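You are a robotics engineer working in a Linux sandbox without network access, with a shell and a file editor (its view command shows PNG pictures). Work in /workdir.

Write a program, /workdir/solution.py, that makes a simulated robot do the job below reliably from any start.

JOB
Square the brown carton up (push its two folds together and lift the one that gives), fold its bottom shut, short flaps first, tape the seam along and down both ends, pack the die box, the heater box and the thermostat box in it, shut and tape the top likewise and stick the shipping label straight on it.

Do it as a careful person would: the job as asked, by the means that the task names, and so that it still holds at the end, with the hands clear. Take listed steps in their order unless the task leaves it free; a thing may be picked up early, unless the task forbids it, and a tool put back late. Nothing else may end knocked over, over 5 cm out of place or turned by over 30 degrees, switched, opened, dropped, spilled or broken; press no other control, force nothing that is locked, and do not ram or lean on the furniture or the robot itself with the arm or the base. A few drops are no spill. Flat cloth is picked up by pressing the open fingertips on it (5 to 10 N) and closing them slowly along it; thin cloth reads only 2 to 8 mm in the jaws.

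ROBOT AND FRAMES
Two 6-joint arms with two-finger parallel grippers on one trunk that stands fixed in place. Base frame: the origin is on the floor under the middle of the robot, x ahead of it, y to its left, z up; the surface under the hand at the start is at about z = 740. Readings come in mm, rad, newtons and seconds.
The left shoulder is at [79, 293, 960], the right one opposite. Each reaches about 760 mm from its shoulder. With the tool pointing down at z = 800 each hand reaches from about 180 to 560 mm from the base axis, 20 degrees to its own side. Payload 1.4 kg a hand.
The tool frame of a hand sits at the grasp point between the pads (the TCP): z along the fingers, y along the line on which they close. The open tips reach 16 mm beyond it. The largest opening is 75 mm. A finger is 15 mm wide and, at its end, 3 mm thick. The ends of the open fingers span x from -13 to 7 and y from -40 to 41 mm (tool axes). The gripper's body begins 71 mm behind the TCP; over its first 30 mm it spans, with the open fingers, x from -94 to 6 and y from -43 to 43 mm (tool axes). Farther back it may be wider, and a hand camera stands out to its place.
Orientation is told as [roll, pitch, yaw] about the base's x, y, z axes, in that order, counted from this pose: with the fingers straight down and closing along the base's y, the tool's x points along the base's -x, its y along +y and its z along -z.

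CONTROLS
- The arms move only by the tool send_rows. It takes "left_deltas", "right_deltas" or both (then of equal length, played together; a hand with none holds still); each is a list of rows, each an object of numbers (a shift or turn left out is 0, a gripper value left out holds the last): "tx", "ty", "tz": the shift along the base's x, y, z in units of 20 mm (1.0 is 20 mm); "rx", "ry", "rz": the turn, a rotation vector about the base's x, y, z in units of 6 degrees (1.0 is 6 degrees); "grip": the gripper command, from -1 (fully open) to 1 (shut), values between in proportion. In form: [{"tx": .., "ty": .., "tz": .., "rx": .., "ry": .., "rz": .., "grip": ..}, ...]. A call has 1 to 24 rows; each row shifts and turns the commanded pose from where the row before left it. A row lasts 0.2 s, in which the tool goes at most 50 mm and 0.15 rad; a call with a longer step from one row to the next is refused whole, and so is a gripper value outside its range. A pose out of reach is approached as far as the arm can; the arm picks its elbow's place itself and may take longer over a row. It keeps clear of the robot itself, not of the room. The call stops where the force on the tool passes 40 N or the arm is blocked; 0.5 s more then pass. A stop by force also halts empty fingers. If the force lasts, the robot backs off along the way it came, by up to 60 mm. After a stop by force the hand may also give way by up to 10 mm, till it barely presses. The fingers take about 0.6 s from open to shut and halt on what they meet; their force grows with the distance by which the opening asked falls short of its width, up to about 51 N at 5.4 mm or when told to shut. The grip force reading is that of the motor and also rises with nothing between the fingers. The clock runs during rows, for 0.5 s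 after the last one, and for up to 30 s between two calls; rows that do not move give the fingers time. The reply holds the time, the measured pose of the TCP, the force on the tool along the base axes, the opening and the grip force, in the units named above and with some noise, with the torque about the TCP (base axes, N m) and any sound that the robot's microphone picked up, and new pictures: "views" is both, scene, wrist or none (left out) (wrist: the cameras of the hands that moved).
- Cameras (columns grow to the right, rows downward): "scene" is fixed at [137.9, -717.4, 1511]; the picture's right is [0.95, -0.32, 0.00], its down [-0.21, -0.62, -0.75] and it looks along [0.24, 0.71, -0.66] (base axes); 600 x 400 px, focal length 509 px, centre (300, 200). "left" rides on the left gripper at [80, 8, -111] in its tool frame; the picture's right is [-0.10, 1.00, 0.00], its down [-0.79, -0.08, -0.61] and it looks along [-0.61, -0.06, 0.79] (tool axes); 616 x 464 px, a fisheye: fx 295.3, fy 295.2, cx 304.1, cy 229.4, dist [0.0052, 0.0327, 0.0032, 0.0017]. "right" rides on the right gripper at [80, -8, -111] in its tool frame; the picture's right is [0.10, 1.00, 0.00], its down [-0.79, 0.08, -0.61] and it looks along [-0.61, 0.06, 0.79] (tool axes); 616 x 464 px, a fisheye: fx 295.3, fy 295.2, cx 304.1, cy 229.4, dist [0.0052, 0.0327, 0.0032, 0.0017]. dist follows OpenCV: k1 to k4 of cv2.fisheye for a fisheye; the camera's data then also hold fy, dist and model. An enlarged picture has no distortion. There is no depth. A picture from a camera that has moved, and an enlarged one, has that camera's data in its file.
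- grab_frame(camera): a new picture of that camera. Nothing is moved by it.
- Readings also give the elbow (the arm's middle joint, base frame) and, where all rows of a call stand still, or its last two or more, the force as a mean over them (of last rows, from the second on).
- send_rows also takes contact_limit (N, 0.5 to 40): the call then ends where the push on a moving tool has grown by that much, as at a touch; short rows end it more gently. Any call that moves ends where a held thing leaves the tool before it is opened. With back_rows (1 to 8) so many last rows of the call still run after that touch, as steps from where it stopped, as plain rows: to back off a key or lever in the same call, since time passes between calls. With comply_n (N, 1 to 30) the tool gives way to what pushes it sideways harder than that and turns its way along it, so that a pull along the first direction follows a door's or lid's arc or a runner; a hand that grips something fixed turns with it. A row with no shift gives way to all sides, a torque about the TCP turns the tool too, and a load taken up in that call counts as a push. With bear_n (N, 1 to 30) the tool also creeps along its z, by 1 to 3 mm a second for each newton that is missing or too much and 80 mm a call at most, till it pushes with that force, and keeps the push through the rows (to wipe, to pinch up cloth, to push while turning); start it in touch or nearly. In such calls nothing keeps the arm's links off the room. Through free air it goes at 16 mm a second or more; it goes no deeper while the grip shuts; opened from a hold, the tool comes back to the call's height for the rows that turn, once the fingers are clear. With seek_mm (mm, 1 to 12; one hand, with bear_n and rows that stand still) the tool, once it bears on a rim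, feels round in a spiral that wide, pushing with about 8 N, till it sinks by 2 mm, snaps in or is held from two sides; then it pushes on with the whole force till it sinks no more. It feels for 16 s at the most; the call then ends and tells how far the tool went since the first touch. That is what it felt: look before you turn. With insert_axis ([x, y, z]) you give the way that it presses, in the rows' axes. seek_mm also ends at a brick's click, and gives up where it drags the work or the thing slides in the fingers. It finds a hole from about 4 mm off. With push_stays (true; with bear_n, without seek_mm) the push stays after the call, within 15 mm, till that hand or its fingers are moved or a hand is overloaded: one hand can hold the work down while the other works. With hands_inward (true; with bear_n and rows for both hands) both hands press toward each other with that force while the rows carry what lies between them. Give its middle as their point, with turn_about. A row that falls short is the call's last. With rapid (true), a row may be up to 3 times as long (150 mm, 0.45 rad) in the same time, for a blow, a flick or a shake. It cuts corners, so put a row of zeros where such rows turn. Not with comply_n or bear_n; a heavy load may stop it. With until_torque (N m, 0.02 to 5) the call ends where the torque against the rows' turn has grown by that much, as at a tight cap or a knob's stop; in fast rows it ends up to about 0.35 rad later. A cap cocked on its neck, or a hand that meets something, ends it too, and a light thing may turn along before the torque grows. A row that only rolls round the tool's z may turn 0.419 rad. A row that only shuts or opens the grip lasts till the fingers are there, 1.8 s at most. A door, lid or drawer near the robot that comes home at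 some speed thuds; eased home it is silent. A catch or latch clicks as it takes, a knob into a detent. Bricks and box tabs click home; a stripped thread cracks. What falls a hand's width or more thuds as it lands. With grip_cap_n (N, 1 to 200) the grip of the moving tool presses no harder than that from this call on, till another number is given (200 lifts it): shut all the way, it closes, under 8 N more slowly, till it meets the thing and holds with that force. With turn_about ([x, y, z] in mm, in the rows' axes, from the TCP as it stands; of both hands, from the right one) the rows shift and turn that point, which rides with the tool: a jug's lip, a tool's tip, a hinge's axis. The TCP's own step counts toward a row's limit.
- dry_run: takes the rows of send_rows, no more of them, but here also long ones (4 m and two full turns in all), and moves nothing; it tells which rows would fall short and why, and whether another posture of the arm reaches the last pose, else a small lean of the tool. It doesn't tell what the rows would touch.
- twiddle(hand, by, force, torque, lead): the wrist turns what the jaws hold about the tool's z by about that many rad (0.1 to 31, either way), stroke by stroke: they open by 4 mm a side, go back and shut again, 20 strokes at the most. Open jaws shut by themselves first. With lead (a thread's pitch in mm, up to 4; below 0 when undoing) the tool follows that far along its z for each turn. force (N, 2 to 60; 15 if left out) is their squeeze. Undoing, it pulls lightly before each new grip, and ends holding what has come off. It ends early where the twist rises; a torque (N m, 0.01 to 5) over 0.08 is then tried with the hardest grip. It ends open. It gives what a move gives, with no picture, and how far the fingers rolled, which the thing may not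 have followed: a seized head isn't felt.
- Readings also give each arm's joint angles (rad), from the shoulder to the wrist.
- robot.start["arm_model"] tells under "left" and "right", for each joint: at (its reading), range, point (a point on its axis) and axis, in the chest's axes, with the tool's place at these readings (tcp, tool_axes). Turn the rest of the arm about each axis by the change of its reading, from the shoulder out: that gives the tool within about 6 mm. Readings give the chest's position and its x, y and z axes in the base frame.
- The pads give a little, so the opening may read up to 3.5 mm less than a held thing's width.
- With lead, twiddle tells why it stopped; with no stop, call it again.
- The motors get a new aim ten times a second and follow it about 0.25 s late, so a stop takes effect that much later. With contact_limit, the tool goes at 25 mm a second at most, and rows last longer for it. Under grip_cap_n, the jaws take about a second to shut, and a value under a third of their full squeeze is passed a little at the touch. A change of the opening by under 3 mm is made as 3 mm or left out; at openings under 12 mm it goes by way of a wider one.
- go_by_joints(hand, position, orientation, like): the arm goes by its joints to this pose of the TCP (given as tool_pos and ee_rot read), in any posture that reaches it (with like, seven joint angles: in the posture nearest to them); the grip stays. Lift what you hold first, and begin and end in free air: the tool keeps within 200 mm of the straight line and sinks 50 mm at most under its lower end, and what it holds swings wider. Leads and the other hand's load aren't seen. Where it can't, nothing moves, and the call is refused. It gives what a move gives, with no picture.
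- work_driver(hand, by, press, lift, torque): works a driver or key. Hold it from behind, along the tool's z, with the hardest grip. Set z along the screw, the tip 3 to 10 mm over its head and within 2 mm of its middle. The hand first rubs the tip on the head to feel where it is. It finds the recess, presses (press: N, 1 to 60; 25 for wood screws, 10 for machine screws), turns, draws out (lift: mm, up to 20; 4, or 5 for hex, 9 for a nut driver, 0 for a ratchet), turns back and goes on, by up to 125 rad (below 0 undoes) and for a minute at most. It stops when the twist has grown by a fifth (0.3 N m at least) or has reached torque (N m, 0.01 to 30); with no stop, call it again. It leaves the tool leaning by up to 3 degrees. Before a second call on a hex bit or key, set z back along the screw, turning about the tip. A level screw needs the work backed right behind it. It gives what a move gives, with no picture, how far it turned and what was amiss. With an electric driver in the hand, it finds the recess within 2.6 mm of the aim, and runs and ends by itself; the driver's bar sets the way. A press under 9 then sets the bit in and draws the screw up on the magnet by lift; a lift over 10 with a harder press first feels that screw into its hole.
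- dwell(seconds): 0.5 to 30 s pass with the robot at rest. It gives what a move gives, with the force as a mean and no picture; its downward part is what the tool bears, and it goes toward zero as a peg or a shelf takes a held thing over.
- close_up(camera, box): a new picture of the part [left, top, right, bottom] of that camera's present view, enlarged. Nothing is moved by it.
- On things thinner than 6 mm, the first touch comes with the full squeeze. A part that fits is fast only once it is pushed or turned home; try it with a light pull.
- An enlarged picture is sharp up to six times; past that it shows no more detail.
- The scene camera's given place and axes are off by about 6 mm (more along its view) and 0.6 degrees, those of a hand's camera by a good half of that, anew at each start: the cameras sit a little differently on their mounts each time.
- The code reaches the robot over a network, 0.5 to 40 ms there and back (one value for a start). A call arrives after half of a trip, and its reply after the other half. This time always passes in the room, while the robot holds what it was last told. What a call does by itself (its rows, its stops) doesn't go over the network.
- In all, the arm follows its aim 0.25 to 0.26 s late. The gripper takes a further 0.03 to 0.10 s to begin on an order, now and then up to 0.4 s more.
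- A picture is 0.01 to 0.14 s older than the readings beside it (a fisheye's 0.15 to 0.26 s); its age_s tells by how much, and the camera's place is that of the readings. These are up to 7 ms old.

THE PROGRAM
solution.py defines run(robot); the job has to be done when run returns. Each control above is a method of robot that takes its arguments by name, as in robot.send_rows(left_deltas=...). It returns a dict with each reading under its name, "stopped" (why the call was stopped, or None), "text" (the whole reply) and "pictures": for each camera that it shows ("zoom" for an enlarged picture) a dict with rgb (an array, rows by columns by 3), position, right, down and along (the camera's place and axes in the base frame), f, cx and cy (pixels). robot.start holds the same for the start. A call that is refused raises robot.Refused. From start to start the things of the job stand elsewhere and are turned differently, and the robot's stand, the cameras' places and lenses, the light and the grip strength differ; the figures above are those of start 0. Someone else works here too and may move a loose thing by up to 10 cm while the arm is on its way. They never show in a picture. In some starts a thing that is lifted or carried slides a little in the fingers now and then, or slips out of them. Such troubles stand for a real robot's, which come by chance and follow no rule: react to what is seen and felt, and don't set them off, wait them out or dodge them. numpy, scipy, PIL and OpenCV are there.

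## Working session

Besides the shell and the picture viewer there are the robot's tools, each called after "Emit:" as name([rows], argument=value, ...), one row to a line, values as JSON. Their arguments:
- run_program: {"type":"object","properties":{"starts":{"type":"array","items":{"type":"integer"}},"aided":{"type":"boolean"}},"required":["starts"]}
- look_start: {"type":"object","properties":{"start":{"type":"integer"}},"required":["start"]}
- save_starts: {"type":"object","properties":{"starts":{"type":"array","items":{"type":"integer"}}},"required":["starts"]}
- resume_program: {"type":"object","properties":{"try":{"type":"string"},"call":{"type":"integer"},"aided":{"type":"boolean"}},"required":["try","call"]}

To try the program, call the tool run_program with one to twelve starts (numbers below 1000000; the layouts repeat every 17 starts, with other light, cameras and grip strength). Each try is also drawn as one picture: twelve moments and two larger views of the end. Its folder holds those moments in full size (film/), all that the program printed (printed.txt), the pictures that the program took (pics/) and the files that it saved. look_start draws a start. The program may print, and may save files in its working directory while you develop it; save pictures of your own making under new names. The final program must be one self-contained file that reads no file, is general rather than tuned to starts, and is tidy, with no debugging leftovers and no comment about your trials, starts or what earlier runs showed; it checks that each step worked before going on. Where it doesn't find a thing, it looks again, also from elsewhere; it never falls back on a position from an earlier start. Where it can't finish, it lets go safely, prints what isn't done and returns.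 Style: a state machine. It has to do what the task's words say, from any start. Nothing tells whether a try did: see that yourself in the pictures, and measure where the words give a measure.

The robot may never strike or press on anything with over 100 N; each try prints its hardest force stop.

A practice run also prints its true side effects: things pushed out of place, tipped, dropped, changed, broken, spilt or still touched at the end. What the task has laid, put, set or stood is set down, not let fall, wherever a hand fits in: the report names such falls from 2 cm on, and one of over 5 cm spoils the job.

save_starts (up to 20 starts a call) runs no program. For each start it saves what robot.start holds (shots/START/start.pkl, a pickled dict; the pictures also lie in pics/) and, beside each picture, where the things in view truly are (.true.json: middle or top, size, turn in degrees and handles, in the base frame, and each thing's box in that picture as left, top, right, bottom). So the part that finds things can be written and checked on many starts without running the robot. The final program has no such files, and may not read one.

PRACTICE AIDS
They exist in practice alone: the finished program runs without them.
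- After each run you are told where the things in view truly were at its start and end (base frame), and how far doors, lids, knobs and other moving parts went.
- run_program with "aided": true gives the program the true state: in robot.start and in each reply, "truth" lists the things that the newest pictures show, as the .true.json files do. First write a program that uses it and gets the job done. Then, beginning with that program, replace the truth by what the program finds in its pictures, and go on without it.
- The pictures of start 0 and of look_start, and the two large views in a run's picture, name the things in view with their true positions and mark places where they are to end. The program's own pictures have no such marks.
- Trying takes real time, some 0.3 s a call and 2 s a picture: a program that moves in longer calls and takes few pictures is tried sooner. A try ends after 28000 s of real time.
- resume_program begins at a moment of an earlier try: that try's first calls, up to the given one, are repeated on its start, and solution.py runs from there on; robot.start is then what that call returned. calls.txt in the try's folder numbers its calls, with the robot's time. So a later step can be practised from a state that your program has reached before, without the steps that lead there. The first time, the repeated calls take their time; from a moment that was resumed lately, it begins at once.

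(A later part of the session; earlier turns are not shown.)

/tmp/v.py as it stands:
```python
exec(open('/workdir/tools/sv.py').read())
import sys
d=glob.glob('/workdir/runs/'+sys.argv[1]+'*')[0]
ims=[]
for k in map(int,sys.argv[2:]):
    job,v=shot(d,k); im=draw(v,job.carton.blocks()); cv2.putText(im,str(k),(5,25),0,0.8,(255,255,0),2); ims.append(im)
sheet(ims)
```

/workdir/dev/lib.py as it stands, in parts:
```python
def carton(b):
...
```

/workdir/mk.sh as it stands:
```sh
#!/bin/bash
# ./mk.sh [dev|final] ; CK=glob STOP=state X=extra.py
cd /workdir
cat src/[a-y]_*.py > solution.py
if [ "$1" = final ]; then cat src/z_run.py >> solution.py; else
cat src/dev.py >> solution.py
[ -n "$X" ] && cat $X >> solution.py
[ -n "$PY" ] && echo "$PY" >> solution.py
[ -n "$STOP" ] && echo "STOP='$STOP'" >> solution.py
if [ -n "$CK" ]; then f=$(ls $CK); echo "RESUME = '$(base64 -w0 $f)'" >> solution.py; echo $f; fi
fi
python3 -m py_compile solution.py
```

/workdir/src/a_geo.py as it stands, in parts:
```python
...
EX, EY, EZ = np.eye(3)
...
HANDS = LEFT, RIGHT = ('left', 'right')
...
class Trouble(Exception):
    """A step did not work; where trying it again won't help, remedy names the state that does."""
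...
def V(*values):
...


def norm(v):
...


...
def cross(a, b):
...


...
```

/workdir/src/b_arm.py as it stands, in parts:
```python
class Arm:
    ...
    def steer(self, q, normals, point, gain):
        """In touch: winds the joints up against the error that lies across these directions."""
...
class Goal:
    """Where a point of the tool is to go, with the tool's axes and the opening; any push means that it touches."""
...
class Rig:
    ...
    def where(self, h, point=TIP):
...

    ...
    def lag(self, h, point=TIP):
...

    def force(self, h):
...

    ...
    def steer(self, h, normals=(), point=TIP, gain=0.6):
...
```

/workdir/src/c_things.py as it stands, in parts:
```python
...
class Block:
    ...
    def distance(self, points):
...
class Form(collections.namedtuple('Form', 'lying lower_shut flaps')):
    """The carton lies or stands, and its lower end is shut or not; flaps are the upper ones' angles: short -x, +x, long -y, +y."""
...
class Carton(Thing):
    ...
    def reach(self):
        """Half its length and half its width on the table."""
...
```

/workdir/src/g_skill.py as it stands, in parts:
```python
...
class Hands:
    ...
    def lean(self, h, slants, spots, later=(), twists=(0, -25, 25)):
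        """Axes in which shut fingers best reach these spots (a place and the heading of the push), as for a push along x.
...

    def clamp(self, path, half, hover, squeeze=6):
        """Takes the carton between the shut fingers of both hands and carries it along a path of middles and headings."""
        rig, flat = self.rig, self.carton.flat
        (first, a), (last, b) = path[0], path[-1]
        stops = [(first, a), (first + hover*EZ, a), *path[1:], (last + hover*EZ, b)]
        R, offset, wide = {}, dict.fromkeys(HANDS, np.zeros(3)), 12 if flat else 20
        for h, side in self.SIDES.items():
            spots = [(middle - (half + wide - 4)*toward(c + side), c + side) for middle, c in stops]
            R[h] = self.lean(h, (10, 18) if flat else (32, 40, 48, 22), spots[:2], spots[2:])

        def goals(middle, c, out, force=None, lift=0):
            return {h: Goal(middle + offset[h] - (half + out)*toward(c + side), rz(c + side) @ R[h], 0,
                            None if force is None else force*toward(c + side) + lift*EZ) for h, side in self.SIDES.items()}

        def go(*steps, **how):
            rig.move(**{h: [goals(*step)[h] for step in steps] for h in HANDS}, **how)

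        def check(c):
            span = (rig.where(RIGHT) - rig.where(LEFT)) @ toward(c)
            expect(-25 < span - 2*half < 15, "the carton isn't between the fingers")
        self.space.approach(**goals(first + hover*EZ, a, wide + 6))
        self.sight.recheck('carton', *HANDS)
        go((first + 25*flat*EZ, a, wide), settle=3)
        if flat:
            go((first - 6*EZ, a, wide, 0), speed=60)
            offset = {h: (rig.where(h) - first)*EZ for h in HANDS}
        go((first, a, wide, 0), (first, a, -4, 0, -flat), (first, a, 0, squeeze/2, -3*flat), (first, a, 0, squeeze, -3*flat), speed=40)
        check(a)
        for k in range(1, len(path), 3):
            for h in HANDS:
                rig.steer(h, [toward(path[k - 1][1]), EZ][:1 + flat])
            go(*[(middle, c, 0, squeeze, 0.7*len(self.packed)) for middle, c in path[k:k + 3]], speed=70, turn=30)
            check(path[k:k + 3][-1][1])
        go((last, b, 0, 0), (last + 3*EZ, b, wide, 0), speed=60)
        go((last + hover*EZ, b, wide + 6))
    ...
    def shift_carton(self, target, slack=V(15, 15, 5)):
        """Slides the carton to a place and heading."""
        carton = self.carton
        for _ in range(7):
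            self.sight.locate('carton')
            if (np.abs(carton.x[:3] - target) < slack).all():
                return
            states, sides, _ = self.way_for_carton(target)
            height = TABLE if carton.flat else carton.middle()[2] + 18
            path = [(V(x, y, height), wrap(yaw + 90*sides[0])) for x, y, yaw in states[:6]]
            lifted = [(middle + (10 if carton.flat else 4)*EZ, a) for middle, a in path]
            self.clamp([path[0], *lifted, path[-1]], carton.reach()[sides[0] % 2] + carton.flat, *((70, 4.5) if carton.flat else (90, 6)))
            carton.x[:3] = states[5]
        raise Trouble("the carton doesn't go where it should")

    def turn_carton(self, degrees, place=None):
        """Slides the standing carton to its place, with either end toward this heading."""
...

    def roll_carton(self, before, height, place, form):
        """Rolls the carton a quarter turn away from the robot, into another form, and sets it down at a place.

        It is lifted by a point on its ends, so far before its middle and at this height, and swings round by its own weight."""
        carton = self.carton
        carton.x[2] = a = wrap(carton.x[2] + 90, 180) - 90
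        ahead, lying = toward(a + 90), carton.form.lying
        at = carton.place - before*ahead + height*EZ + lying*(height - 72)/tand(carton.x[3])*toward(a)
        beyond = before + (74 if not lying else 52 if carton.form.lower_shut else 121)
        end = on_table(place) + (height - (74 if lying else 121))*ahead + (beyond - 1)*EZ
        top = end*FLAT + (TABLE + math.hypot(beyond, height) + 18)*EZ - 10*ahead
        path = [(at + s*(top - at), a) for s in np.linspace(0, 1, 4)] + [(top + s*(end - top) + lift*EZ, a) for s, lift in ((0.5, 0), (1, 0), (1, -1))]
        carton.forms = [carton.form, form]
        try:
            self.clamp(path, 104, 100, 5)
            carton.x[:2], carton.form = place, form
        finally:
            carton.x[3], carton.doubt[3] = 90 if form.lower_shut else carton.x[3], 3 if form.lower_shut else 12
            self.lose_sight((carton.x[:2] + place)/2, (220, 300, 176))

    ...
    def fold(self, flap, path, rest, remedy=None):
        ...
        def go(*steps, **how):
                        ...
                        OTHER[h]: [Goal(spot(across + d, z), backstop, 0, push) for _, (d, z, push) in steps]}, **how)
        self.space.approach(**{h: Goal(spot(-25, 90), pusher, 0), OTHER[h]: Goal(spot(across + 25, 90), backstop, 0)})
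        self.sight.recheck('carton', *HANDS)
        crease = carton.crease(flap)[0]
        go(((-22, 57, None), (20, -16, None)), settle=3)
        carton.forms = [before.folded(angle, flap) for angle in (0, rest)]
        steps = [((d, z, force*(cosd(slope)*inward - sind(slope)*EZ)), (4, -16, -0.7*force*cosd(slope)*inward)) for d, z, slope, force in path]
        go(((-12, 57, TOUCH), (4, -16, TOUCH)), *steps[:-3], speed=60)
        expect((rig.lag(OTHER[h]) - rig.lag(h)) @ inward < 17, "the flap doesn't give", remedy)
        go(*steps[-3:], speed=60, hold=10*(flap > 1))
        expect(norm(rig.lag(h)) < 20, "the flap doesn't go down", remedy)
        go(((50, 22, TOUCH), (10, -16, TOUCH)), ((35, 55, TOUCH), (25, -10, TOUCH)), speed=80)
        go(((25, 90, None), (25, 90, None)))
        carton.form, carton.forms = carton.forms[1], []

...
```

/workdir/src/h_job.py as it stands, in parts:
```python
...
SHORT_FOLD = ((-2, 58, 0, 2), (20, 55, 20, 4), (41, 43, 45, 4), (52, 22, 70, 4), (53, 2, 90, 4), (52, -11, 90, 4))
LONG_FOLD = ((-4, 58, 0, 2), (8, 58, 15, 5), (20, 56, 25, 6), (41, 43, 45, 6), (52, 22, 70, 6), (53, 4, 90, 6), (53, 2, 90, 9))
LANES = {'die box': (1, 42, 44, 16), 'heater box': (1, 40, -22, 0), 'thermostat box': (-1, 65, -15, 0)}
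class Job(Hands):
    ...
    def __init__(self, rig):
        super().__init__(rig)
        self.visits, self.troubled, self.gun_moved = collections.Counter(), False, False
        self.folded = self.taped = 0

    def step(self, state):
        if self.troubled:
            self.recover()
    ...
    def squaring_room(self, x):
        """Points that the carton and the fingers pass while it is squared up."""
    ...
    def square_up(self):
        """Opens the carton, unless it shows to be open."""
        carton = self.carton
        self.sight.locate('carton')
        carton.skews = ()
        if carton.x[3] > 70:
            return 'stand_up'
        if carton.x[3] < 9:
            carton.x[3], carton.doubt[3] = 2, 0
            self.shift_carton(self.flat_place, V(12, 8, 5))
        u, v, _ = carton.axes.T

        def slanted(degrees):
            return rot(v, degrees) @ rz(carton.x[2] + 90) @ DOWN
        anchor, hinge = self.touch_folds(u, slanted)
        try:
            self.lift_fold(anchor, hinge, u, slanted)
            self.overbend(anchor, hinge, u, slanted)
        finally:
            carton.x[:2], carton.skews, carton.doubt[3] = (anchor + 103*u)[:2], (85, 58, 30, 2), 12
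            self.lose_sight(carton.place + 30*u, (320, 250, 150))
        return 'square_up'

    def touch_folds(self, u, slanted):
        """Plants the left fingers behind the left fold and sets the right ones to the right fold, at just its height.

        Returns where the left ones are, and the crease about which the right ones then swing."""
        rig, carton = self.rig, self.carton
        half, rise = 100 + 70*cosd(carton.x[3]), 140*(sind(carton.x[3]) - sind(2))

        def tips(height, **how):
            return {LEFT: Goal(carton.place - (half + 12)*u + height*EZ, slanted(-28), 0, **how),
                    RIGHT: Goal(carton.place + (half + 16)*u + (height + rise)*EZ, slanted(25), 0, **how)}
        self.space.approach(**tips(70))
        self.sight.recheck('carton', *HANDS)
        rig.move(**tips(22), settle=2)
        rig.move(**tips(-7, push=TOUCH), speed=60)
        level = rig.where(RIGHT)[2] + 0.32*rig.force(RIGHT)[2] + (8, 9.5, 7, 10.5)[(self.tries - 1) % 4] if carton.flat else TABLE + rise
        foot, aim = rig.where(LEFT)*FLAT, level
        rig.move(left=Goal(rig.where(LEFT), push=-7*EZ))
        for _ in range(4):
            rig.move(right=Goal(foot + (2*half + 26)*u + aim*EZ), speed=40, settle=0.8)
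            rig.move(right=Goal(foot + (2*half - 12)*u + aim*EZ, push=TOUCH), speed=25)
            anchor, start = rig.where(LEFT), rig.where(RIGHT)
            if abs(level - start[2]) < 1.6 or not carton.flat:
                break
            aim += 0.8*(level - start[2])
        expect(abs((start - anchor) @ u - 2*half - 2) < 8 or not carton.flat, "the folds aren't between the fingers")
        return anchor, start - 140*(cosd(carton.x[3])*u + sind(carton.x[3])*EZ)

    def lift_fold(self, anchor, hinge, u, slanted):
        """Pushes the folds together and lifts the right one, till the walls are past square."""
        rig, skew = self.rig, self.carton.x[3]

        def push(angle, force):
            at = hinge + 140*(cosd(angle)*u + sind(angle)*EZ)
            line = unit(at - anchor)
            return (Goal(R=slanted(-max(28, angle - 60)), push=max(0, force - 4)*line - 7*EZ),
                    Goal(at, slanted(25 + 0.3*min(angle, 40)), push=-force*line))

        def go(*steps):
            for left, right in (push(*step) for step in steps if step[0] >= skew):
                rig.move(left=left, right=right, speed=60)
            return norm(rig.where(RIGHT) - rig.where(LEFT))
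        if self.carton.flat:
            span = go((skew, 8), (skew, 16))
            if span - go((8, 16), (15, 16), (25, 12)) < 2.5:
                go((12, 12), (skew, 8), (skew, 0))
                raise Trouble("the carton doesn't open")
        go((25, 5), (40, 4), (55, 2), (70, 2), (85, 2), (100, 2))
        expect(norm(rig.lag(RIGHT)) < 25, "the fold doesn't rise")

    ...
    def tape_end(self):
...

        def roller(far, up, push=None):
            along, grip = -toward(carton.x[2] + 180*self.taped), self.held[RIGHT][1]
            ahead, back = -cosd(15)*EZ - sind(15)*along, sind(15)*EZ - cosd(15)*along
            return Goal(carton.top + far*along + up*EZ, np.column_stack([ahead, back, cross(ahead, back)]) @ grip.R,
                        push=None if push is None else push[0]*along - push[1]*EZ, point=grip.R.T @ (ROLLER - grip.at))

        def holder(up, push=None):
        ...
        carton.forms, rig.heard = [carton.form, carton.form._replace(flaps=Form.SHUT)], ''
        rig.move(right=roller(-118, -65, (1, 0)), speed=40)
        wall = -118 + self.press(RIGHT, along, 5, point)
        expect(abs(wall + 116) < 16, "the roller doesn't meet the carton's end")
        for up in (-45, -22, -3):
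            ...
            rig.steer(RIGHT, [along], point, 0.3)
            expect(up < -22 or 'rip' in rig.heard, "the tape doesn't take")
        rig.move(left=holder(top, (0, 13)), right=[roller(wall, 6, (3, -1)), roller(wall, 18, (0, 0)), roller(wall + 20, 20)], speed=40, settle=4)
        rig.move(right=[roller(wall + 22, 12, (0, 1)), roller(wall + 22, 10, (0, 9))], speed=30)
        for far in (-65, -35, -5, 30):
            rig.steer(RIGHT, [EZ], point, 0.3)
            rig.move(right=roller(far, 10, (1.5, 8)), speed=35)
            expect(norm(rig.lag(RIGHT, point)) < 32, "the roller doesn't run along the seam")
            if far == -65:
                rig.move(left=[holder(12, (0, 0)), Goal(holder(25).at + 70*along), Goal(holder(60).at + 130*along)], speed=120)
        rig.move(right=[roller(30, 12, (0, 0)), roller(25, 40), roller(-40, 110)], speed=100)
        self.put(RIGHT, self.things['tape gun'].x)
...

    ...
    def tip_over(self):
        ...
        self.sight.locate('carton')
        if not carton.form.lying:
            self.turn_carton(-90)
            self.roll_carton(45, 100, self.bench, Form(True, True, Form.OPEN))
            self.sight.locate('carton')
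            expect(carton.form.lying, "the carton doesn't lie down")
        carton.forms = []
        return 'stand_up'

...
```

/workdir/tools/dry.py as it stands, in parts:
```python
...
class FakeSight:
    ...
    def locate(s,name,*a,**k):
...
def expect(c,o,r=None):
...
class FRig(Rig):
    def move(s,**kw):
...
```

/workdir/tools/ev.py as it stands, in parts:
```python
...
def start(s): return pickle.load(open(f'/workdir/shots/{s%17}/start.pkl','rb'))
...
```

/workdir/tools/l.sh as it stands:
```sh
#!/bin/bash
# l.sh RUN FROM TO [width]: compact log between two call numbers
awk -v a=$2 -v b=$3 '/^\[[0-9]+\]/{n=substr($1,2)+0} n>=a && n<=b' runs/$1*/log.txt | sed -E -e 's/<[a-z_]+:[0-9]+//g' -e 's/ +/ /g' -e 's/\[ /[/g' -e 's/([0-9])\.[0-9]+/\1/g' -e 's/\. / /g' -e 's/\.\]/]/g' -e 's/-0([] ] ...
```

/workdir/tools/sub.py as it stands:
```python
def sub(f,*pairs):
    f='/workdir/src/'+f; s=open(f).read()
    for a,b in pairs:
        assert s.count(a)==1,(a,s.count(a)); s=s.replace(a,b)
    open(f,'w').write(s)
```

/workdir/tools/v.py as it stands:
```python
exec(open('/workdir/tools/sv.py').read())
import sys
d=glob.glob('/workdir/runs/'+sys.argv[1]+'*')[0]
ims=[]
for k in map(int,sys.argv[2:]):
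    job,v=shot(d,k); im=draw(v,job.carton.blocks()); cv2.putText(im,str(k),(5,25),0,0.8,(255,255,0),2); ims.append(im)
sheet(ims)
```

```bash
cd /workdir && tools/l.sh 077_start2 321 345 150; ls runs/077_start2/pics | tail -24 | grep png | head -30
```

```text
[321] pic#8 right fb=90 kb=90 lb=90 lw=88 rb=90
 RECHECK carton x=[401 -125 -91 88 0 0 0 0] err=[0 1 0 ] m0 s0 n89
[322] t531 clamp:1244 | l [358 2 840] e[0 1 0] r0 F[1 1 2] g0 | r [354 -246 841] e[-1 0 0] r1 F[1 -1 1] g0
[323] pic#9 scene fb=90 kb=90 lb=90 lw=88 rb=90
[324] t533 clamp:1248 | l [361 -20 844] e[2 -1 4 ] r1 F[2 2 0] g0 | r [355 -229 839] e[-1 -2 -1] r1 F[0 -4 -1] g0
[325] pic#10 scene fb=90 kb=90 lb=90 lw=88 rb=90
[326] t535 clamp:1253 | l [362 -21 861] e[0 0 -3] r1 F[0 4 -3] g0 | r [359 -230 862] e[0 -2 -2] r1 F[0 -4 -2] g0
[327] pic#11 scene fb=90 kb=90 lb=90 lw=88 rb=90
[328] t536 clamp:1253 | l [365 -22 887] e[-1 -1 -1] r1 F[0 3 -2] g0 | r [364 -231 888] e[0 -2 0] r1 F[0 -5 -2] g0
[329] pic#12 scene fb=90 kb=90 lb=90 lw=88 rb=90
[330] t538 clamp:1253 | l [369 -23 913] e[-1 -2 0] r1 F[0 4 -2] g0 | r [368 -232 912] e[0 -3 -1] r1 F[0 -3 -2] g0
[331] pic#13 scene C[331,-127,800]y88t31 fb=90 kb=90 lb=90 lw=88 rb=90
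[332] t539 clamp:1253 | l [375 -24 890] e[0 -2 4] r1 F[0 5 1] g0 | r [377 -232 885] e[4 -3 0] r1 F[0 -5 1] g0
[333] pic#14 scene C[341,-126,776]y89t29 fb=90 kb=90 lb=90 lw=88 rb=90
[334] t541 clamp:1253 | l [383 -23 867] e[3 -2 9] r1 F[0 6 3] g0 | r [382 -232 862] e[4 -3 4 ] r1 F[0 -5 2] g0
[335] pic#15 scene C[345,-130,767]y88t30 fb=90 kb=90 lb=90 lw=88 rb=90
[336] t542 clamp:1253 | l [384 -23 860] e[3 -2 3] r1 F[-3 5 3] g0 | r [381 -232 858] e[3 -3 0] r1 F[0 -5 2] g0
[337] pic#16 scene C[345,-130,767]y88t30 fb=90 kb=90 lb=90 lw=88 rb=90
[338] t544 clamp:1255 | l [380 -1 855] e[0 0 -4] r1 F[3 -2 0] g0 | r [375 -248 859] e[-2 1 0] r1 F[-4 1 0] g0
[339] pic#17 scene C[318,-129,742]y88t0 fb=90 kb=90 lb=90 lw=88 rb=90
[340] t545 clamp:1256 | l [381 4 959] e[0 -1 1] r0 F[-1 0 -1] g0 | r [378 -253 958] e[0 2 1] r1 F[0 1 -2] g0
[341] pic#18 scene C[318,-129,742]y88t0 fb=90 kb=90 lb=90 lw=88 rb=90
[342] pic#19 scene C[318,-129,742]y88t0 fb=90 kb=90 lb=90 lw=88 rb=90
 LOCATE carton x=[317 -126 -92 91 0 0 0 0] err=[-1 0 0]
=== stand_up call 342 t545
363_right.png
365_zoom.png
367_zoom.png
369_zoom.png
371_zoom.png
373_zoom.png
375_zoom.png
378_zoom.png
380_zoom.png
382_zoom.png
384_zoom.png
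385_zoom.png
```

```bash
cd /workdir && p=runs/077_start2/pics && python3 tools/mont.py /tmp/m.png 3 420 $p/367_zoom.png $p/369_zoom.png $p/371_zoom.png $p/373_zoom.png $p/378_zoom.png $p/382_zoom.png
```

```text
(no output)
```

View /tmp/m.png

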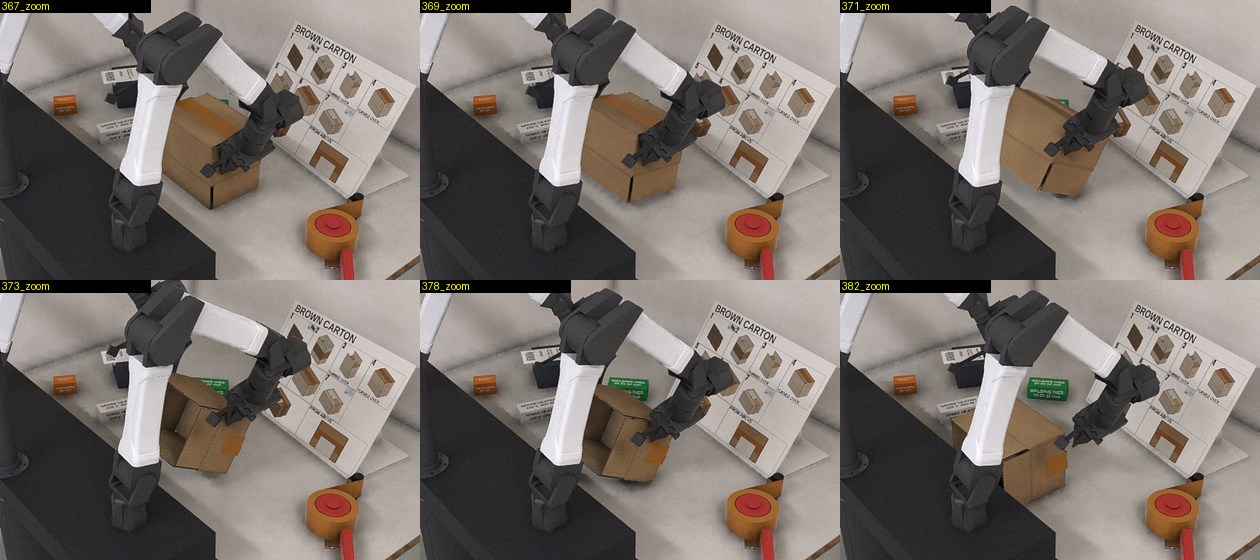

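```bash
cd /workdir && tools/l.sh 076_start11 312 343 190 | grep -v "pic#"; ls runs/076_start11/pics/*.png | tail -2; echo; tools/l.sh 076_start0 541 580 200 | grep -v clamp
```

```text
[312] t521 tape_end:1839 | l [338 -82 919] e[-9 5 2] r2 F[-3 4 17] g70
[313] t522 press:1214 | l [338 -82 917] e[-9 6 1] r2 F[-4 5 23] g70
[314] t523 press:1217 | l [338 -82 917] e[-9 6 0] r2 F[-5 6 20] g70
[315] t524 tape_end:1844 | r [475 -210 854] e[5 0 4] r1 F[4 0 -3] g22
[316] t525 press:1214 | r [473 -206 853] e[2 3 3] r1 F[7 -3 -2] g22
[317] t526 press:1217 | r [472 -206 853] e[3 3 3] r1 F[7 -4 -3] g22
[318] t528 tape_end:1848 | l [338 -81 918] e[-8 6 0] r2 F[-6 7 18] g70 | r [468 -208 867] e[-1 1 -2] r1 F[4 -4 -7] g22
[319] TEXT ['heard: rip']
[319] t530 tape_end:1848 | l [339 -81 918] e[-8 6 0] r2 F[-6 7 18] g70 | r [468 -207 893] e[0 2 0] r1 F[2 -4 -6] g22
[320] TEXT ['heard: rip']
[320] t531 tape_end:1848 | l [339 -81 918] e[-8 6 0] r2 F[-6 7 18] g70 | r [469 -208 912] e[0 1 0] r1 F[1 -4 -8] g22
[321] t533 tape_end:1851 | l [338 -81 917] e[-9 6 0 ] r2 F[-3 4 19] g70 | r [457 -196 937] e[1 0 3] r0 F[2 0 -2] g22
[322] TEXT ['heard: rip']
[322] t535 tape_end:1852 | r [457 -192 932] e[3 1 8] r1 F[1 -1 8] g22
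[323] TEXT ['heard: rip']
[323] t537 tape_end:1855 | r [438 -163 933] e[6 9 8] r2 F[2 0 6] g22
[324] t539 tape_end:1858 | l [256 5 978] e[1 0 4] r1 F[2 -2 1] g70
[325] t541 tape_end:1855 | r [417 -139 933] e[5 12 9] r2 F[2 0 5] g22
[326] t543 tape_end:1855 | r [396 -120 933] e[6 9 9] r2 F[3 0 5] g22
[327] TEXT ['heard: snap']
[327] t545 tape_end:1855 | r [369 -95 933] e[4 10 9] r2 F[3 0 6] g22
[328] t547 tape_end:1859 | r [415 -150 1023] e[0 4 -1] r1 F[-2 -1 -9] g22
[330] t554 put:1446 | r [367 -588 779] e[-1 -12 0] r5 F[0 -1 -3] g22
[332] t556 put:1447 | r [364 -583 783] e[2 -2 -2] r1 F[0 0 -4] g22
[333] t557 put:1447 | r [364 -585 786] e[2 -4 1] r1 F[-1 2 -4] g22
[334] t558 put:1447 | r [363 -582 786] e[0 -1 0] r0 F[0 -1 -4] g22
[335] t560 lower:1430 | r [363 -582 774] e[1 -1 1] r0 F[0 1 -3] g22
[336] t561 lower:1430 | r [365 -583 770] e[3 -1 6] r2 F[-1 -1 -2] g22
[337] t562 lower:1430 | r [366 -582 769] e[4 -1 6] r2 F[-1 0 1] g22
[338] t563 lower:1430 | r [366 -582 769] e[4 -1 5] r2 F[-1 0 2] g22
[339] t564 lower:1430 | r [367 -582 769] e[5 -1 5] r2 F[-2 -2 2] g22
[340] t565 let_go:1440 | r [375 -579 754] e[7 -3 4] r2 F[0 -1 4] g52
[341] t566 leave:1455 | r [338 -605 828] e[3 1 3] r2 F[0 1 -1] g52
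=== check_tape call 341 t566
[342] t569 make_way:697 | l [347 187 1214] e[-3 0 2] r1 F[0 -1 -3] g70
 LOCATE carton x=[385 -130 -225 88 0 0 0 0] err=[0 -1 0 ]
 SHOWS 0
TROUBLE shows
TROUBLE the tape isn't on the seam ['check_tape:1868', 'expect:29']
=== tape_end call 343 t569
runs/076_start11/pics/348_left.png
runs/076_start11/pics/386_zoom.png

[541] t886 crease_short_flaps:1799 | l [394 -57 897] e[1 -1 -2] r0 F[3 -3 1] g0
[542] t886 crease_short_flaps:1799 | l [390 -53 895] e[-2 2 -4] r1 F[2 -2 0] g0
[543] t887 crease_short_flaps:1799 | l [392 -56 896] e[0 0 -2] r0 F[2 -1 -1] g0
[543] t887 crease_short_flaps:1799 | l [392 -56 896] e[0 0 -2] r0 F[2 -1 -1] g0 | r [387 -198 899] e[0 1 0] r1 F[0 0 2] g0
[544] t891 crease_short_flaps:1801 | l [393 -74 794] e[1 -3 0] r1 F[0 -2 4] g0 | r [381 -180 792] e[-6 4 -2] r2 F[0 2 4] g0
[546] t918 crease_short_flaps:1803 | l [389 -75 852] e[-2 2 -6] r1 F[1 0 -2] g0 | r [385 -180 855] e[-2 -3 -4 ] r1 F[0 -1 -2] g0
[547] t920 crease_short_flaps:1804 | l [393 -57 931] e[0 -1 2] r0 F[-1 -1 -2] g0 | r [388 -199 929] e[1 0 0] r0 F[1 0 -1] g0
=== fold_long_flap call 547 t920
[548] t922 make_way:697<t | r [390 -171 1157] e[-1 -1 1] r1 F[0 0 -2] g0
[549] pic#127 scene C[319,-126,792]y88t90 fb=90 kb=90 lt=84 lw=88 rb=90 rt=82
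 LOCATE carton x=[389 -127 -92 94 0 0 0 0] err=[-1 0 0]
[551] pic#128 left C[319,-126,792]y88t90 fb=90 kb=90 lb=90 lt=84 lw=88 rt=82
[552] pic#129 right C[319,-126,792]y88t90 fb=90 kb=90 lb=90 lt=84 lw=88 rt=82
 RECHECK carton x=[390 -126 -93 92 0 0 0 0] err=[0 0 0] m0 s0 n286
[562] pic#130 scene C[342,-182,792]y136t90 fb=90 kb=90 lb=90 lt=84 lw=88 rt=82
 LOCATE carton x=[390 -128 -44 92 0 0 0 0] err=[-1 1 0]
[563] t944 fold:1360 | r [327 -201 939] e[2 -1 6] r1 F[2 0 0] g0
[564] t947 fold:1360 | l [451 -53 935] e[-3 3 2] r1 F[-6 3 -2] g0
[565] pic#131 left C[342,-182,792]y136t90 fb=90 kb=90 lb=90 lt=84 lw=88 rt=82
[566] pic#132 right C[342,-182,792]y136t90 fb=90 kb=90 lb=90 lt=84 lw=88 rt=82
 RECHECK carton x=[389 -126 -45 92 0 0 0 0] err=[-1 3 0] m0 s0 n263
[567] t949 fold:1363 | l [450 -58 828] e[0 -1 0] r1 F[0 1 1] g0 | r [324 -194 898] e[-1 0 -2] r1 F[1 -1 1] g0
[568] t952 fold:1366 | l [437 -72 822] e[-2 -3 -4] r0 F[5 0 -1] g0 | r [369 -150 886] e[1 -1 0 ] r1 F[-4 -4 3] g0
[569] t956 fold:1368 | l [439 -72 822] e[0 -3 -5] r0 F[5 -3 -1] g0 | r [380 -139 846] e[4 0 0] r1 F[0 -2 14] g0
[570] t957 fold:1370 | l [453 -55 832] e[0 -2 -1 ] r1 F[-5 1 0] g0 | r [361 -152 897] e[-1 0 -1] r0 F[1 1 -1] g0
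[571] t959 fold:1371 | l [452 -54 915] e[-1 -1 -18] r1 F[-2 1 -1] g0 | r [354 -160 933] e[-2 0 0 ] r0 F[0 2 -2] g0
=== fold_long_flap call 571 t959
[572] pic#133 scene C[344,-181,792]y137t90 fb=90 ft=49 kb=90 lb=90 lt=87 lw=89 rt=86
 LOCATE carton x=[391 -126 -43 92 0 0 0 0] err=[-1 1 0]
[573] t961 fold:1360 | l [454 -57 937] e[-2 -3 3] r1 F[5 -2 1] g0 | r [328 -198 936] e[1 0 2] r1 F[2 0 1] g0
[574] pic#134 left C[344,-181,792]y137t90 fb=90 ft=49 kb=90 lb=90 lt=87 lw=89 rt=86
[575] pic#135 right C[344,-181,792]y137t90 fb=90 ft=49 kb=90 lb=90 lt=87 lw=89 rt=86
 RECHECK carton x=[392 -125 -43 91 0 0 0 0] err=[0 2 0 ] m0 s0 n266
[577] t964 fold:1363 | l [457 -55 903] e[1 0 2] r0 F[2 -2 1] g0 | r [334 -192 830] e[2 1 3] r1 F[0 0 -2] g0
[578] t964 fold:1363 | l [455 -55 901] e[0 0 0] r0 F[3 -2 1] g0 | r [329 -194 824] e[-2 0 -3 ] r1 F[-3 0 0] g0
[579] t965 fold:1363 | r [330 -194 826] e[-1 0 0] r0 F[0 1 -1] g0
[579] t965 fold:1363 | l [455 -55 901] e[0 0 0] r0 F[4 -2 0] g0 | r [330 -194 826] e[-1 0 0] r0 F[0 1 -1] g0
[580] t968 fold:1366 | l [425 -85 885] e[11 16 0] r3 F[6 5 6] g0 | r [343 -180 827] e[1 1 0] r1 F[-4 -4 0] g0
TROUBLE the flap doesn't give ['fold_long_flap:1811', 'fold:1367', 'expect:29']
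=== crease_short_flaps call 580 t968
```

```bash
cd /workdir && grep -hE "fold:136[68]" runs/076_start*/log.txt runs/07[2-5]*/log.txt | grep -E "fold:13(66|68)<fold_long" | sed -E -e 's/<[a-z_]+:[0-9]+//g' -e 's/ +/ /g' -e 's/\[ /[/g' -e 's/([0-9])\.[0-9]+/\1/g' -e 's/\. / /g' -e 's/\.\]/]/g' -e 's/-0([] ])/0\1/g' | cut -c1-150; python3 tools/v.py 076_start11 $(grep -o "pic#[0-9]*" runs/076_start11/log.txt | tail -1 | cut -c5-) >/dev/null; python3 tools/mont.py /tmp/m2.png 2 600 runs/076_start11/pics/386_zoom.png runs/076_start11/pics/348_left.png; grep -E "HOLD|RECHECK" runs/076_start11/log.txt | tail -8 | cut -c1-220
```

```text
[200] t350 fold:1366 | l [434 -72 891] e[-2 -1 -5] r1 F[5 0 0] g0 | r [361 -148 952] e[0 -2 -3] r1 F[-5 -4 3] g0
[201] t354 fold:1368 | l [436 -72 891] e[0 0 -5] r1 F[4 -1 -1] g0 | r [371 -139 914] e[1 -1 0] r1 F[-1 -1 15] g0
[212] t368 fold:1366 | l [415 -94 957] e[4 5 2] r1 F[6 2 6] g0 | r [336 -175 895] e[1 0 -1 ] r0 F[-6 -4 1] g0
[213] t372 fold:1368 | l [403 -107 917] e[1 1 2] r1 F[-2 4 14] g0 | r [336 -176 895] e[1 0 -1] r0 F[-2 0 0] g0
[568] t952 fold:1366 | l [437 -72 822] e[-2 -3 -4] r0 F[5 0 -1] g0 | r [369 -150 886] e[1 -1 0 ] r1 F[-4 -4 3] g0
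[569] t956 fold:1368 | l [439 -72 822] e[0 -3 -5] r0 F[5 -3 -1] g0 | r [380 -139 846] e[4 0 0] r1 F[0 -2 14] g0
[580] t968 fold:1366 | l [425 -85 885] e[11 16 0] r3 F[6 5 6] g0 | r [343 -180 827] e[1 1 0] r1 F[-4 -4 0] g0
[193] t333 fold:1366 | l [442 -75 888] e[-1 0 -8] r1 F[5 1 -1] g0 | r [364 -149 952] e[-1 0 -2] r1 F[-5 -5 3] g0
[194] t337 fold:1368 | l [443 -73 887] e[0 0 -8] r1 F[3 0 -2] g0 | r [372 -138 914] e[-2 1 0] r1 F[-2 -1 16] g0
[205] t351 fold:1366 | l [426 -92 961] e[8 9 6] r2 F[7 2 6] g0 | r [343 -175 896] e[2 0 0] r1 F[-5 -4 1] g0
[206] t355 fold:1368 | l [411 -106 919] e[2 2 4] r1 F[0 3 16] g0 | r [343 -176 896] e[1 0 0] r1 F[-2 -2 0] g0
[159] t282 fold:1366 | l [451 -71 891] e[-1 -1 -5 ] r1 F[6 1 -2] g0 | r [378 -149 954] e[0 -2 -1] r1 F[-5 -3 3] g0
[160] t286 fold:1368 | l [453 -69 891] e[0 0 -5] r1 F[4 -1 -1] g0 | r [387 -140 915] e[0 -2 1] r1 F[-1 -1 14] g0
[170] t299 fold:1366 | l [442 -93 962] e[9 9 6] r2 F[6 3 6] g0 | r [356 -179 896] e[-1 0 0] r1 F[-6 -4 0] g0
[171] t303 fold:1368 | l [427 -108 917] e[3 3 2] r1 F[-1 2 14] g0 | r [356 -180 895] e[-1 0 0] r1 F[-2 -1 0] g0
   RECHECK tape gun x=[ 384. -522.   44.] err=[-2.2 -8.5 -1.4] m0.86 s0.56 n127
   RECHECK carton x=[ 393. -130.  -44.   88.    0.   -0.    0.    0.] err=[ 0.9 -2.  -0.1] m0.99 s0.49 n267
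   HOLD tape gun [-2.  -0.   5.5][ 0.  -4.8  0. ] m0.96 s0.57 n27 true y-25.0 t94 | [-2.  -5.  13.9] y-54 t88 | [ 2.5 -1.5 10. ] y-32 t93
   RECHECK carton x=[ 393. -129.  -43.   88.    0.    0.    0.    0.] err=[-0.7 -3.6  0. ] m0.96 s0.40 n348
   RECHECK carton x=[ 391. -133. -135.   90.    0.    0.    0.    0.] err=[ 1.9 -3.6  1.4] m0.97 s0.27 n313
   RECHECK tape gun x=[ 396. -522.   43.] err=[-3.  -8.2 -0.6] m0.87 s0.55 n125
   RECHECK carton x=[ 386. -127. -225.   88.    0.    0.    0.    0.] err=[-0.4 -1.1 -0.3] m1.00 s0.52 n276
   HOLD tape gun [ 3.4 -0.4 -3.1][ 0.1  1.3 -0.1] m0.93 s0.58 n26 true y-53.0 t88 | [6.9 1.8 9.5] y-54 t88 | [ 4.1 -1.6  9.2] y-59 t87
```

View /tmp/m2.png

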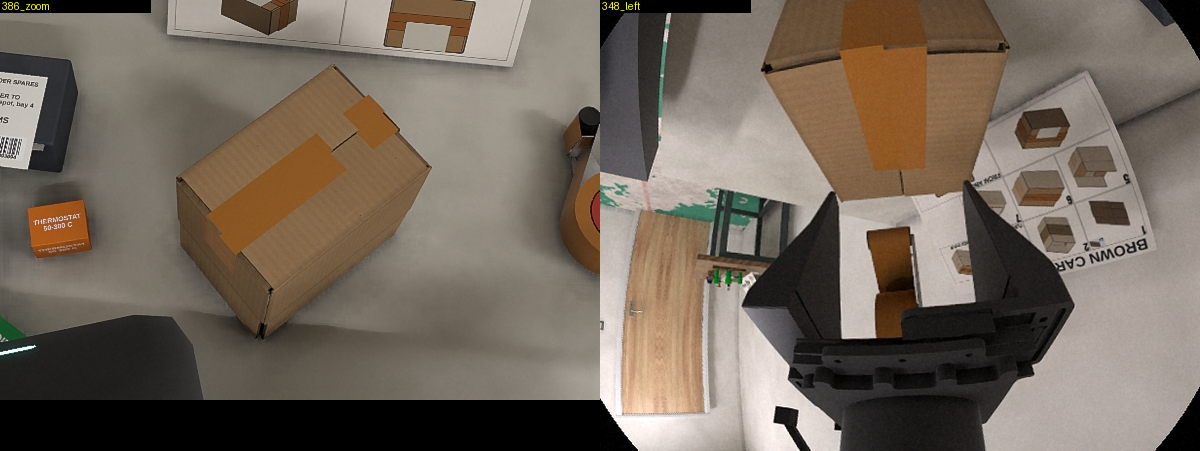

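```bash
cd /workdir && grep -hE "tape_end:(1852|1855)|HOLD" runs/076_start*/log.txt | sed -E -e 's/<[a-z_]+:[0-9]+//g' -e 's/ +/ /g' -e 's/\[ /[/g' -e 's/([0-9])\.[0-9]+/\1/g' -e 's/\. / /g' -e 's/\.\]/]/g' -e 's/-0([] ])/0\1/g' -e 's/tape_end:18//' | cut -c1-150
```

```text
 HOLD tape gun [7 0 0][0 1 0 ] m0 s0 n31 true y-54 t88 | [4 6 9] y-54 t88 | [1 1 4] y-60 t87
[249] t424 52 | r [452 -197 928] e[-3 0 4] r0 F[1 -1 7] g22
[250] t425 55 | r [435 -173 928] e[1 2 4] r1 F[2 -1 5] g22
[252] t430 55 | r [412 -145 929] e[0 9 4] r2 F[1 -1 6] g22
[253] t431 55 | r [393 -124 929] e[2 8 4] r2 F[3 0 5] g22
[254] t433 55 | r [369 -97 929] e[2 10 4] r2 F[2 -1 5] g22
 HOLD tape gun [6 0 0][0 1 0 ] m0 s0 n31 true y-54 t88 | [3 5 8] y-54 t88 | [0 1 3] y-60 t87
[328] t549 52 | r [452 -195 928] e[-3 -1 4] r1 F[1 0 7] g22
[329] t551 55 | r [432 -165 928] e[0 6 4] r1 F[3 -1 6] g22
[331] t555 55 | r [412 -138 929] e[0 12 4] r2 F[3 0 6] g22
[332] t557 55 | r [394 -119 929] e[3 9 4] r2 F[2 0 5] g22
[333] t559 55 | r [368 -94 929] e[1 9 4] r2 F[2 1 4] g22
 HOLD tape gun [-2 0 5][0 -4 0 ] m0 s0 n27 true y-25 t94 | [-2 -5 13] y-54 t88 | [2 -1 10 ] y-32 t93
[242] t406 52 | r [463 -190 933] e[4 2 9] r2 F[0 0 9] g22
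[243] t408 55 | r [451 -170 934] e[10 4 10 ] r2 F[3 -1 7] g22
[245] t413 55 | r [429 -148 934] e[10 5 10] r2 F[3 -2 8] g22
[246] t415 55 | r [407 -127 935] e[10 6 10] r3 F[2 -1 7] g22
[247] t417 55 | r [378 -101 935] e[6 8 10] r2 F[3 0 7] g22
 HOLD tape gun [3 0 -3][0 1 0] m0 s0 n26 true y-53 t88 | [6 1 9] y-54 t88 | [4 -1 9] y-59 t87
[322] t535 52 | r [457 -192 932] e[3 1 8] r1 F[1 -1 8] g22
[323] t537 55 | r [438 -163 933] e[6 9 8] r2 F[2 0 6] g22
[325] t541 55 | r [417 -139 933] e[5 12 9] r2 F[2 0 5] g22
[326] t543 55 | r [396 -120 933] e[6 9 9] r2 F[3 0 5] g22
[327] t545 55 | r [369 -95 933] e[4 10 9] r2 F[3 0 6] g22
 HOLD tape gun [4 0 -1][0 1 0] m0 s0 n22 true y-54 t88 | [8 3 6] y-50 t89 | [6 0 5] y-58 t87
[205] t349 52 | r [474 -197 929] e[0 -1 5 ] r1 F[1 -1 8] g22
[206] t351 55 | r [456 -172 929] e[2 4 5 ] r1 F[3 0 6] g22
[208] t355 55 | r [434 -147 930] e[2 8 5] r2 F[2 -1 5] g22
[209] t357 55 | r [414 -128 930] e[3 7 5] r2 F[4 -1 6] g22
[210] t359 55 | r [388 -101 930] e[3 9 6] r2 F[3 1 6] g22
 HOLD tape gun [2 0 -2][0 1 0] m0 s0 n20 true y-52 t89 | [8 3 4] y-52 t89 | [6 1 5] y-57 t88
[282] t471 52 | r [468 -197 929] e[0 -1 5] r1 F[1 0 8] g22
[283] t472 55 | r [453 -170 930] e[4 3 5] r2 F[3 -1 6] g22
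[285] t477 55 | r [431 -142 931] e[3 10 6] r2 F[2 -1 6] g22
[286] t479 55 | r [412 -121 931] e[5 8 6] r2 F[2 0 5] g22
[287] t480 55 | r [389 -97 931] e[5 7 7 ] r2 F[3 -1 5] g22
```

```bash
cd /workdir && tools/l.sh 076_start1 44 52 200; grep -E "LOCATE|RECHECK" runs/076_start1/log.txt | sed -n 3,9p | cut -c1-150
```

```text
[44] t68 let_go:1440 | l [382 139 759] e[2 -1 1] r1 F[0 0 2] g75
[45] t69 leave:1455<make_room: | l [381 140 849] e[1 0 3] r1 F[-1 0 -2] g75
=== make_room call 45 t69
[46] pic#14 scene C[481,-162,742]y-108t0
 LOCATE thermostat box x=[522 67 10] err=[0 1 0]
[47] t72 grasp:1386<make_room | l [507 65 827] e[2 1 1] r1 F[-4 2 0] g70
[48] pic#15 left C[481,-162,742]y-108t0
 RECHECK thermostat box x=[522 67 10] err=[49 38 0] m0 s1 n7
TROUBLE the thermostat box is no longer where it was ['make_room:1676', 'move_box:1645', 'take:1403', 'grasp:1387', 'recheck:2054', 'recheck:1163', 'expect:29']
=== make_room call 48 t72
[49] t75 back_off:1470 | l [477 60 921] e[0 0 0] r1 F[0 0 -2] g70 | r [448 -606 831] e[3 0 6] r1 F[-1 1 -1] g52
[50] pic#16 scene C[481,-162,742]y-108t0
 LOCATE thermostat box x=[454 15 10] err=[0 0 0]
[51] t78 grasp:1386<make_room | l [437 14 825] e[0 1 0] r1 F[1 0 1] g70
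[52] pic#17 left C[481,-162,742]y-108t0
 RECHECK thermostat box x=[458 11 11] err=[4 -3 0] m1 s1 n45
[44] t80 lower:1430<make_room: | l [362 117 787] e[1 0 0] r1 F[0 -1 1] g45
[45] t81 lower:1430<make_room: | l [361 117 778] e[0 0 1] r1 F[-1 0 4] g45
[46] t82 let_go:1440 | l [361 117 758] e[0 0 -2] r0 F[0 1 1] g70
[47] t84 leave:1455<make_room: | l [362 118 846] e[0 0 -2] r1 F[-1 0 -2] g70
=== make_room call 47 t84
=== square_up call 47 t84
[48] pic#14 scene 
 LOCATE carton x=[357 -127 179 2 0 0 0 0] err=[-1 -3 0]
[49] pic#15 scene 
 LOCATE carton x=[358 -126 179 2 0 0 0 0] err=[-1 -2 0]
[50] t89 clamp:1242 | l [360 14 811] e[0 0 1] r1 F[-5 2 0] g0
[51] t92 clamp:1242 | r [353 -266 812] e[-1 0 1] r1 F[3 0 -1] g0
[52] pic#16 left 
   LOCATE die box x=[400.  52.  11.] err=[-0.4 -0.1  0.7]
   RECHECK die box x=[400.  47.  11.] err=[-0.5 -4.9  1.1] m1.00 s1.00 n62
   LOCATE thermostat box x=[522.  67.  10.] err=[-0.1  1.1  0.3]
   RECHECK thermostat box x=[522.  67.  10.] err=[49.9 38.1 -0.7] m0.14 s1.00 n7
   LOCATE thermostat box x=[454.  15.  10.] err=[-0.1  0.1  0.5]
   RECHECK thermostat box x=[458.  11.  11.] err=[ 4.5 -3.8  0.6] m1.00 s1.00 n45
   LOCATE carton x=[ 462. -228. -107.    2.    0.    0.    0.    0.] err=[1.8 0.2 0.5]
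```

```bash
cd /workdir && sed -i 's#runs/\$1\*/log.txt#$( [ -d runs/$1 ] \&\& echo runs/$1/log.txt || echo runs/$1*/log.txt )#' tools/l.sh && sed -i "s#d=glob.glob('/workdir/runs/'+sys.argv\[1\]+'\*')\[0\]#d=min(glob.glob('/workdir/runs/'+sys.argv[1]+'*'),key=len)#" tools/v.py && python3 - <<'E'
exec(open('tools/sub.py').read())
sub('g_skill.py',
("def clamp(self, path, half, hover, squeeze=6):","def clamp(self, path, half, hover, squeeze, slants=(32, 40, 48, 22)):"),
("self.lean(h, (10, 18) if flat else (32, 40, 48, 22), spots[:2], spots[2:])","self.lean(h, slants, spots[:2], spots[2:])"),
("offset = {h: (rig.where(h) - first)*EZ for h in HANDS}","offset = {h: (rig.where(h) - first + 0.25*rig.force(h))*EZ for h in HANDS}"),
("(first, a, 0, squeeze, -3*flat), speed=40)","(first, a, 0, squeeze, -4*flat), speed=40)"),
("""            self.clamp([path[0], *lifted, path[-1]], carton.reach()[sides[0] % 2] + carton.flat, *((70, 4.5) if carton.flat else (90, 6)))
""","""            how = (90, 6) if not carton.flat else (70, 4.5, (10, 18)) if sides[0] % 2 else (70, 9, (24, 17))
            self.clamp([path[0], *lifted, path[-1]], carton.reach()[sides[0] % 2] + carton.flat, *how)
"""),
("def roll_carton(self, before, height, place, form):","def roll_carton(self, before, height, place, form, *others):"),
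("carton.forms = [carton.form, form]\n","carton.forms = [carton.form, form, *others]\n"),
("@ inward < 17,","@ inward < 27,"),
)
sub('h_job.py',
("LONG_FOLD = ((-4, 58, 0, 2), (8, 58, 15, 5), (20, 56, 25, 6), (41, 43, 45, 6), (52, 22, 70, 6), (53, 4, 90, 6), (53, 2, 90, 9))",
 "LONG_FOLD = ((-4, 58, 0, 2), (8, 58, 15, 5), (20, 56, 25, 7), (41, 43, 45, 7), (52, 22, 70, 6), (53, 4, 90, 6), (53, 2, 90, 9))"),
("        self.folded = self.taped = 0\n\n    def step","        self.folded = self.taped = 0\n        self.fold_height = 6.8\n\n    def step"),
("""            self.shift_carton(self.flat_place, V(12, 8, 5))
""","""            clear = self.space.distance(self.squaring_room(carton.x[:3]), ['carton']).min() > 5
            if not clear or (np.abs(carton.x[:3] - self.flat_place) > V(30, 25, 7)).any():
                self.shift_carton(self.flat_place, V(12, 8, 5))
"""),
("(8, 9.5, 7, 10.5)[(self.tries - 1) % 4] if carton.flat","self.fold_height if carton.flat"),
("if abs(level - start[2]) < 1.6 or not carton.flat:","if abs(level - start[2]) < 1.2 or not carton.flat:"),
("""        expect(abs((start - anchor) @ u - 2*half - 2) < 8 or not carton.flat, "the folds aren't between the fingers")
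""",""),
("""            span = go((skew, 8), (skew, 16))
            if span - go((8, 16), (15, 16), (25, 12)) < 2.5:
                go((12, 12), (skew, 8), (skew, 0))
                raise Trouble("the carton doesn't open")
""","""            for force in (0, 8, 16):
                span = go((skew, force))
                if span < 330:
                    self.fold_height -= 1.8
                    raise Trouble('the fingers slip over the fold')
            if span - go((8, 16), (15, 16), (25, 12)) < 2.5:
                go((12, 12), (skew, 8), (skew, 0))
                self.fold_height += 1.3
                raise Trouble("the carton doesn't open")
"""),
("""            self.roll_carton(45, 100, self.bench, Form(True, True, Form.OPEN))
            self.sight.locate('carton')
            expect(carton.form.lying, "the carton doesn't lie down")
""","""            self.roll_carton(45, 116, self.bench, Form(True, True, Form.OPEN), Form(False, True, Form.OPEN))
            self.sight.locate('carton')
            expect(carton.form.lower_shut, "the carton doesn't lie down")
"""),
("""        if not carton.form.lying:
            self.turn_carton(-90)
""","""        if not carton.form.lower_shut:
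            self.turn_carton(-90)
"""),
("def roller(far, up, push=None):","def roller(far, up, push=None, aside=0):"),
("return Goal(carton.top + far*along + up*EZ, np.column_stack(","return Goal(carton.top + far*along + up*EZ + aside*cross(along, EZ), np.column_stack("),
("""        rig.move(left=holder(top, (0, 13)), right=[roller(wall, 6, (3, -1)), roller(wall, 18, (0, 0)), roller(wall + 20, 20)], speed=40, settle=4)
        rig.move(right=[roller(wall + 22, 12, (0, 1)), roller(wall + 22, 10, (0, 9))], speed=30)
        for far in (-65, -35, -5, 30):
            rig.steer(RIGHT, [EZ], point, 0.3)
            rig.move(right=roller(far, 10, (1.5, 8)), speed=35)
            expect(norm(rig.lag(RIGHT, point)) < 32, "the roller doesn't run along the seam")
            if far == -65:
""","""        aside = -4
        rig.move(left=holder(top, (0, 13)), right=[roller(wall, 6, (3, -1)), roller(wall, 18, (0, 0)), roller(wall + 20, 20, None, aside)],
                 speed=40, settle=4)
        rig.move(right=[roller(wall + 22, up, (0, force), aside) for up, force in ((12, 1), (10, 9))], speed=30)
        for far in (-80, -64, -45, -22, 3, 30):
            rig.move(right=roller(far, 10, (1, 8), aside), speed=35)
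            expect(norm(rig.lag(RIGHT, point)) < 32, "the roller doesn't run along the seam")
            aside -= 0.7*(aside + rig.lag(RIGHT, point) @ cross(along, EZ))
            if far == -64:
"""),
("rig.move(right=[roller(30, 12, (0, 0)), roller(25, 40)","rig.move(right=[roller(30, 12, (0, 0), aside), roller(25, 40)"),
)
E
python3 -c "
import numpy as np
a=np.array([-.707,.707,0]); print(np.cross(a,[0,0,1]))"; python3 tools/dry.py 0 | cut -c1-900
PY="MAXT=3" ./mk.sh
```

```text
[ 0.707  0.707 -0.   ]
0: ready_un m31; make_rom th(c0) m29; make_rom m99; [square_up TROUBLE the fingers slip over the fold @square_up] squareup m22; t=75
```

```bash
cd /workdir && python3 - <<'E'
exec(open('tools/sub.py').read())
sub('h_job.py',("for force in (0, 8, 16):","for force in (8, 16):"),("if span < 330:","if span < 325:"))
E
python3 tools/dry.py 0 | cut -c1-900; PY="MAXT=3" ./mk.sh
```

```text
0: ready_un m31; make_rom th(c0) m29; make_rom m99; squareup m22; squareup m99; stand_up m17; fold_sap m21; fold_sap m25; creaseps m30; fold_lap m23 a54; fold_lap m25; tape_end m26 a49; check_pe m90; tape_end m19 a49; check_pe m90; tip_over m22; stand_up m29; packck di(c0) m21; packck he(c0) m10; packck th(c0) m11; fold_sap m23; fold_sap m41; creaseps m45; fold_lap m17; fold_lap m26; tape_end m26 a49; check_pe m90; tape_end <lgo:67 -3> <lgo:67 -3> <lgo:67 -1> <lgo:67 0> <lgo:67 4> m-3 a49; check_pe m90; stick_el m18; returnun m36; returnun m90; t=898
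```

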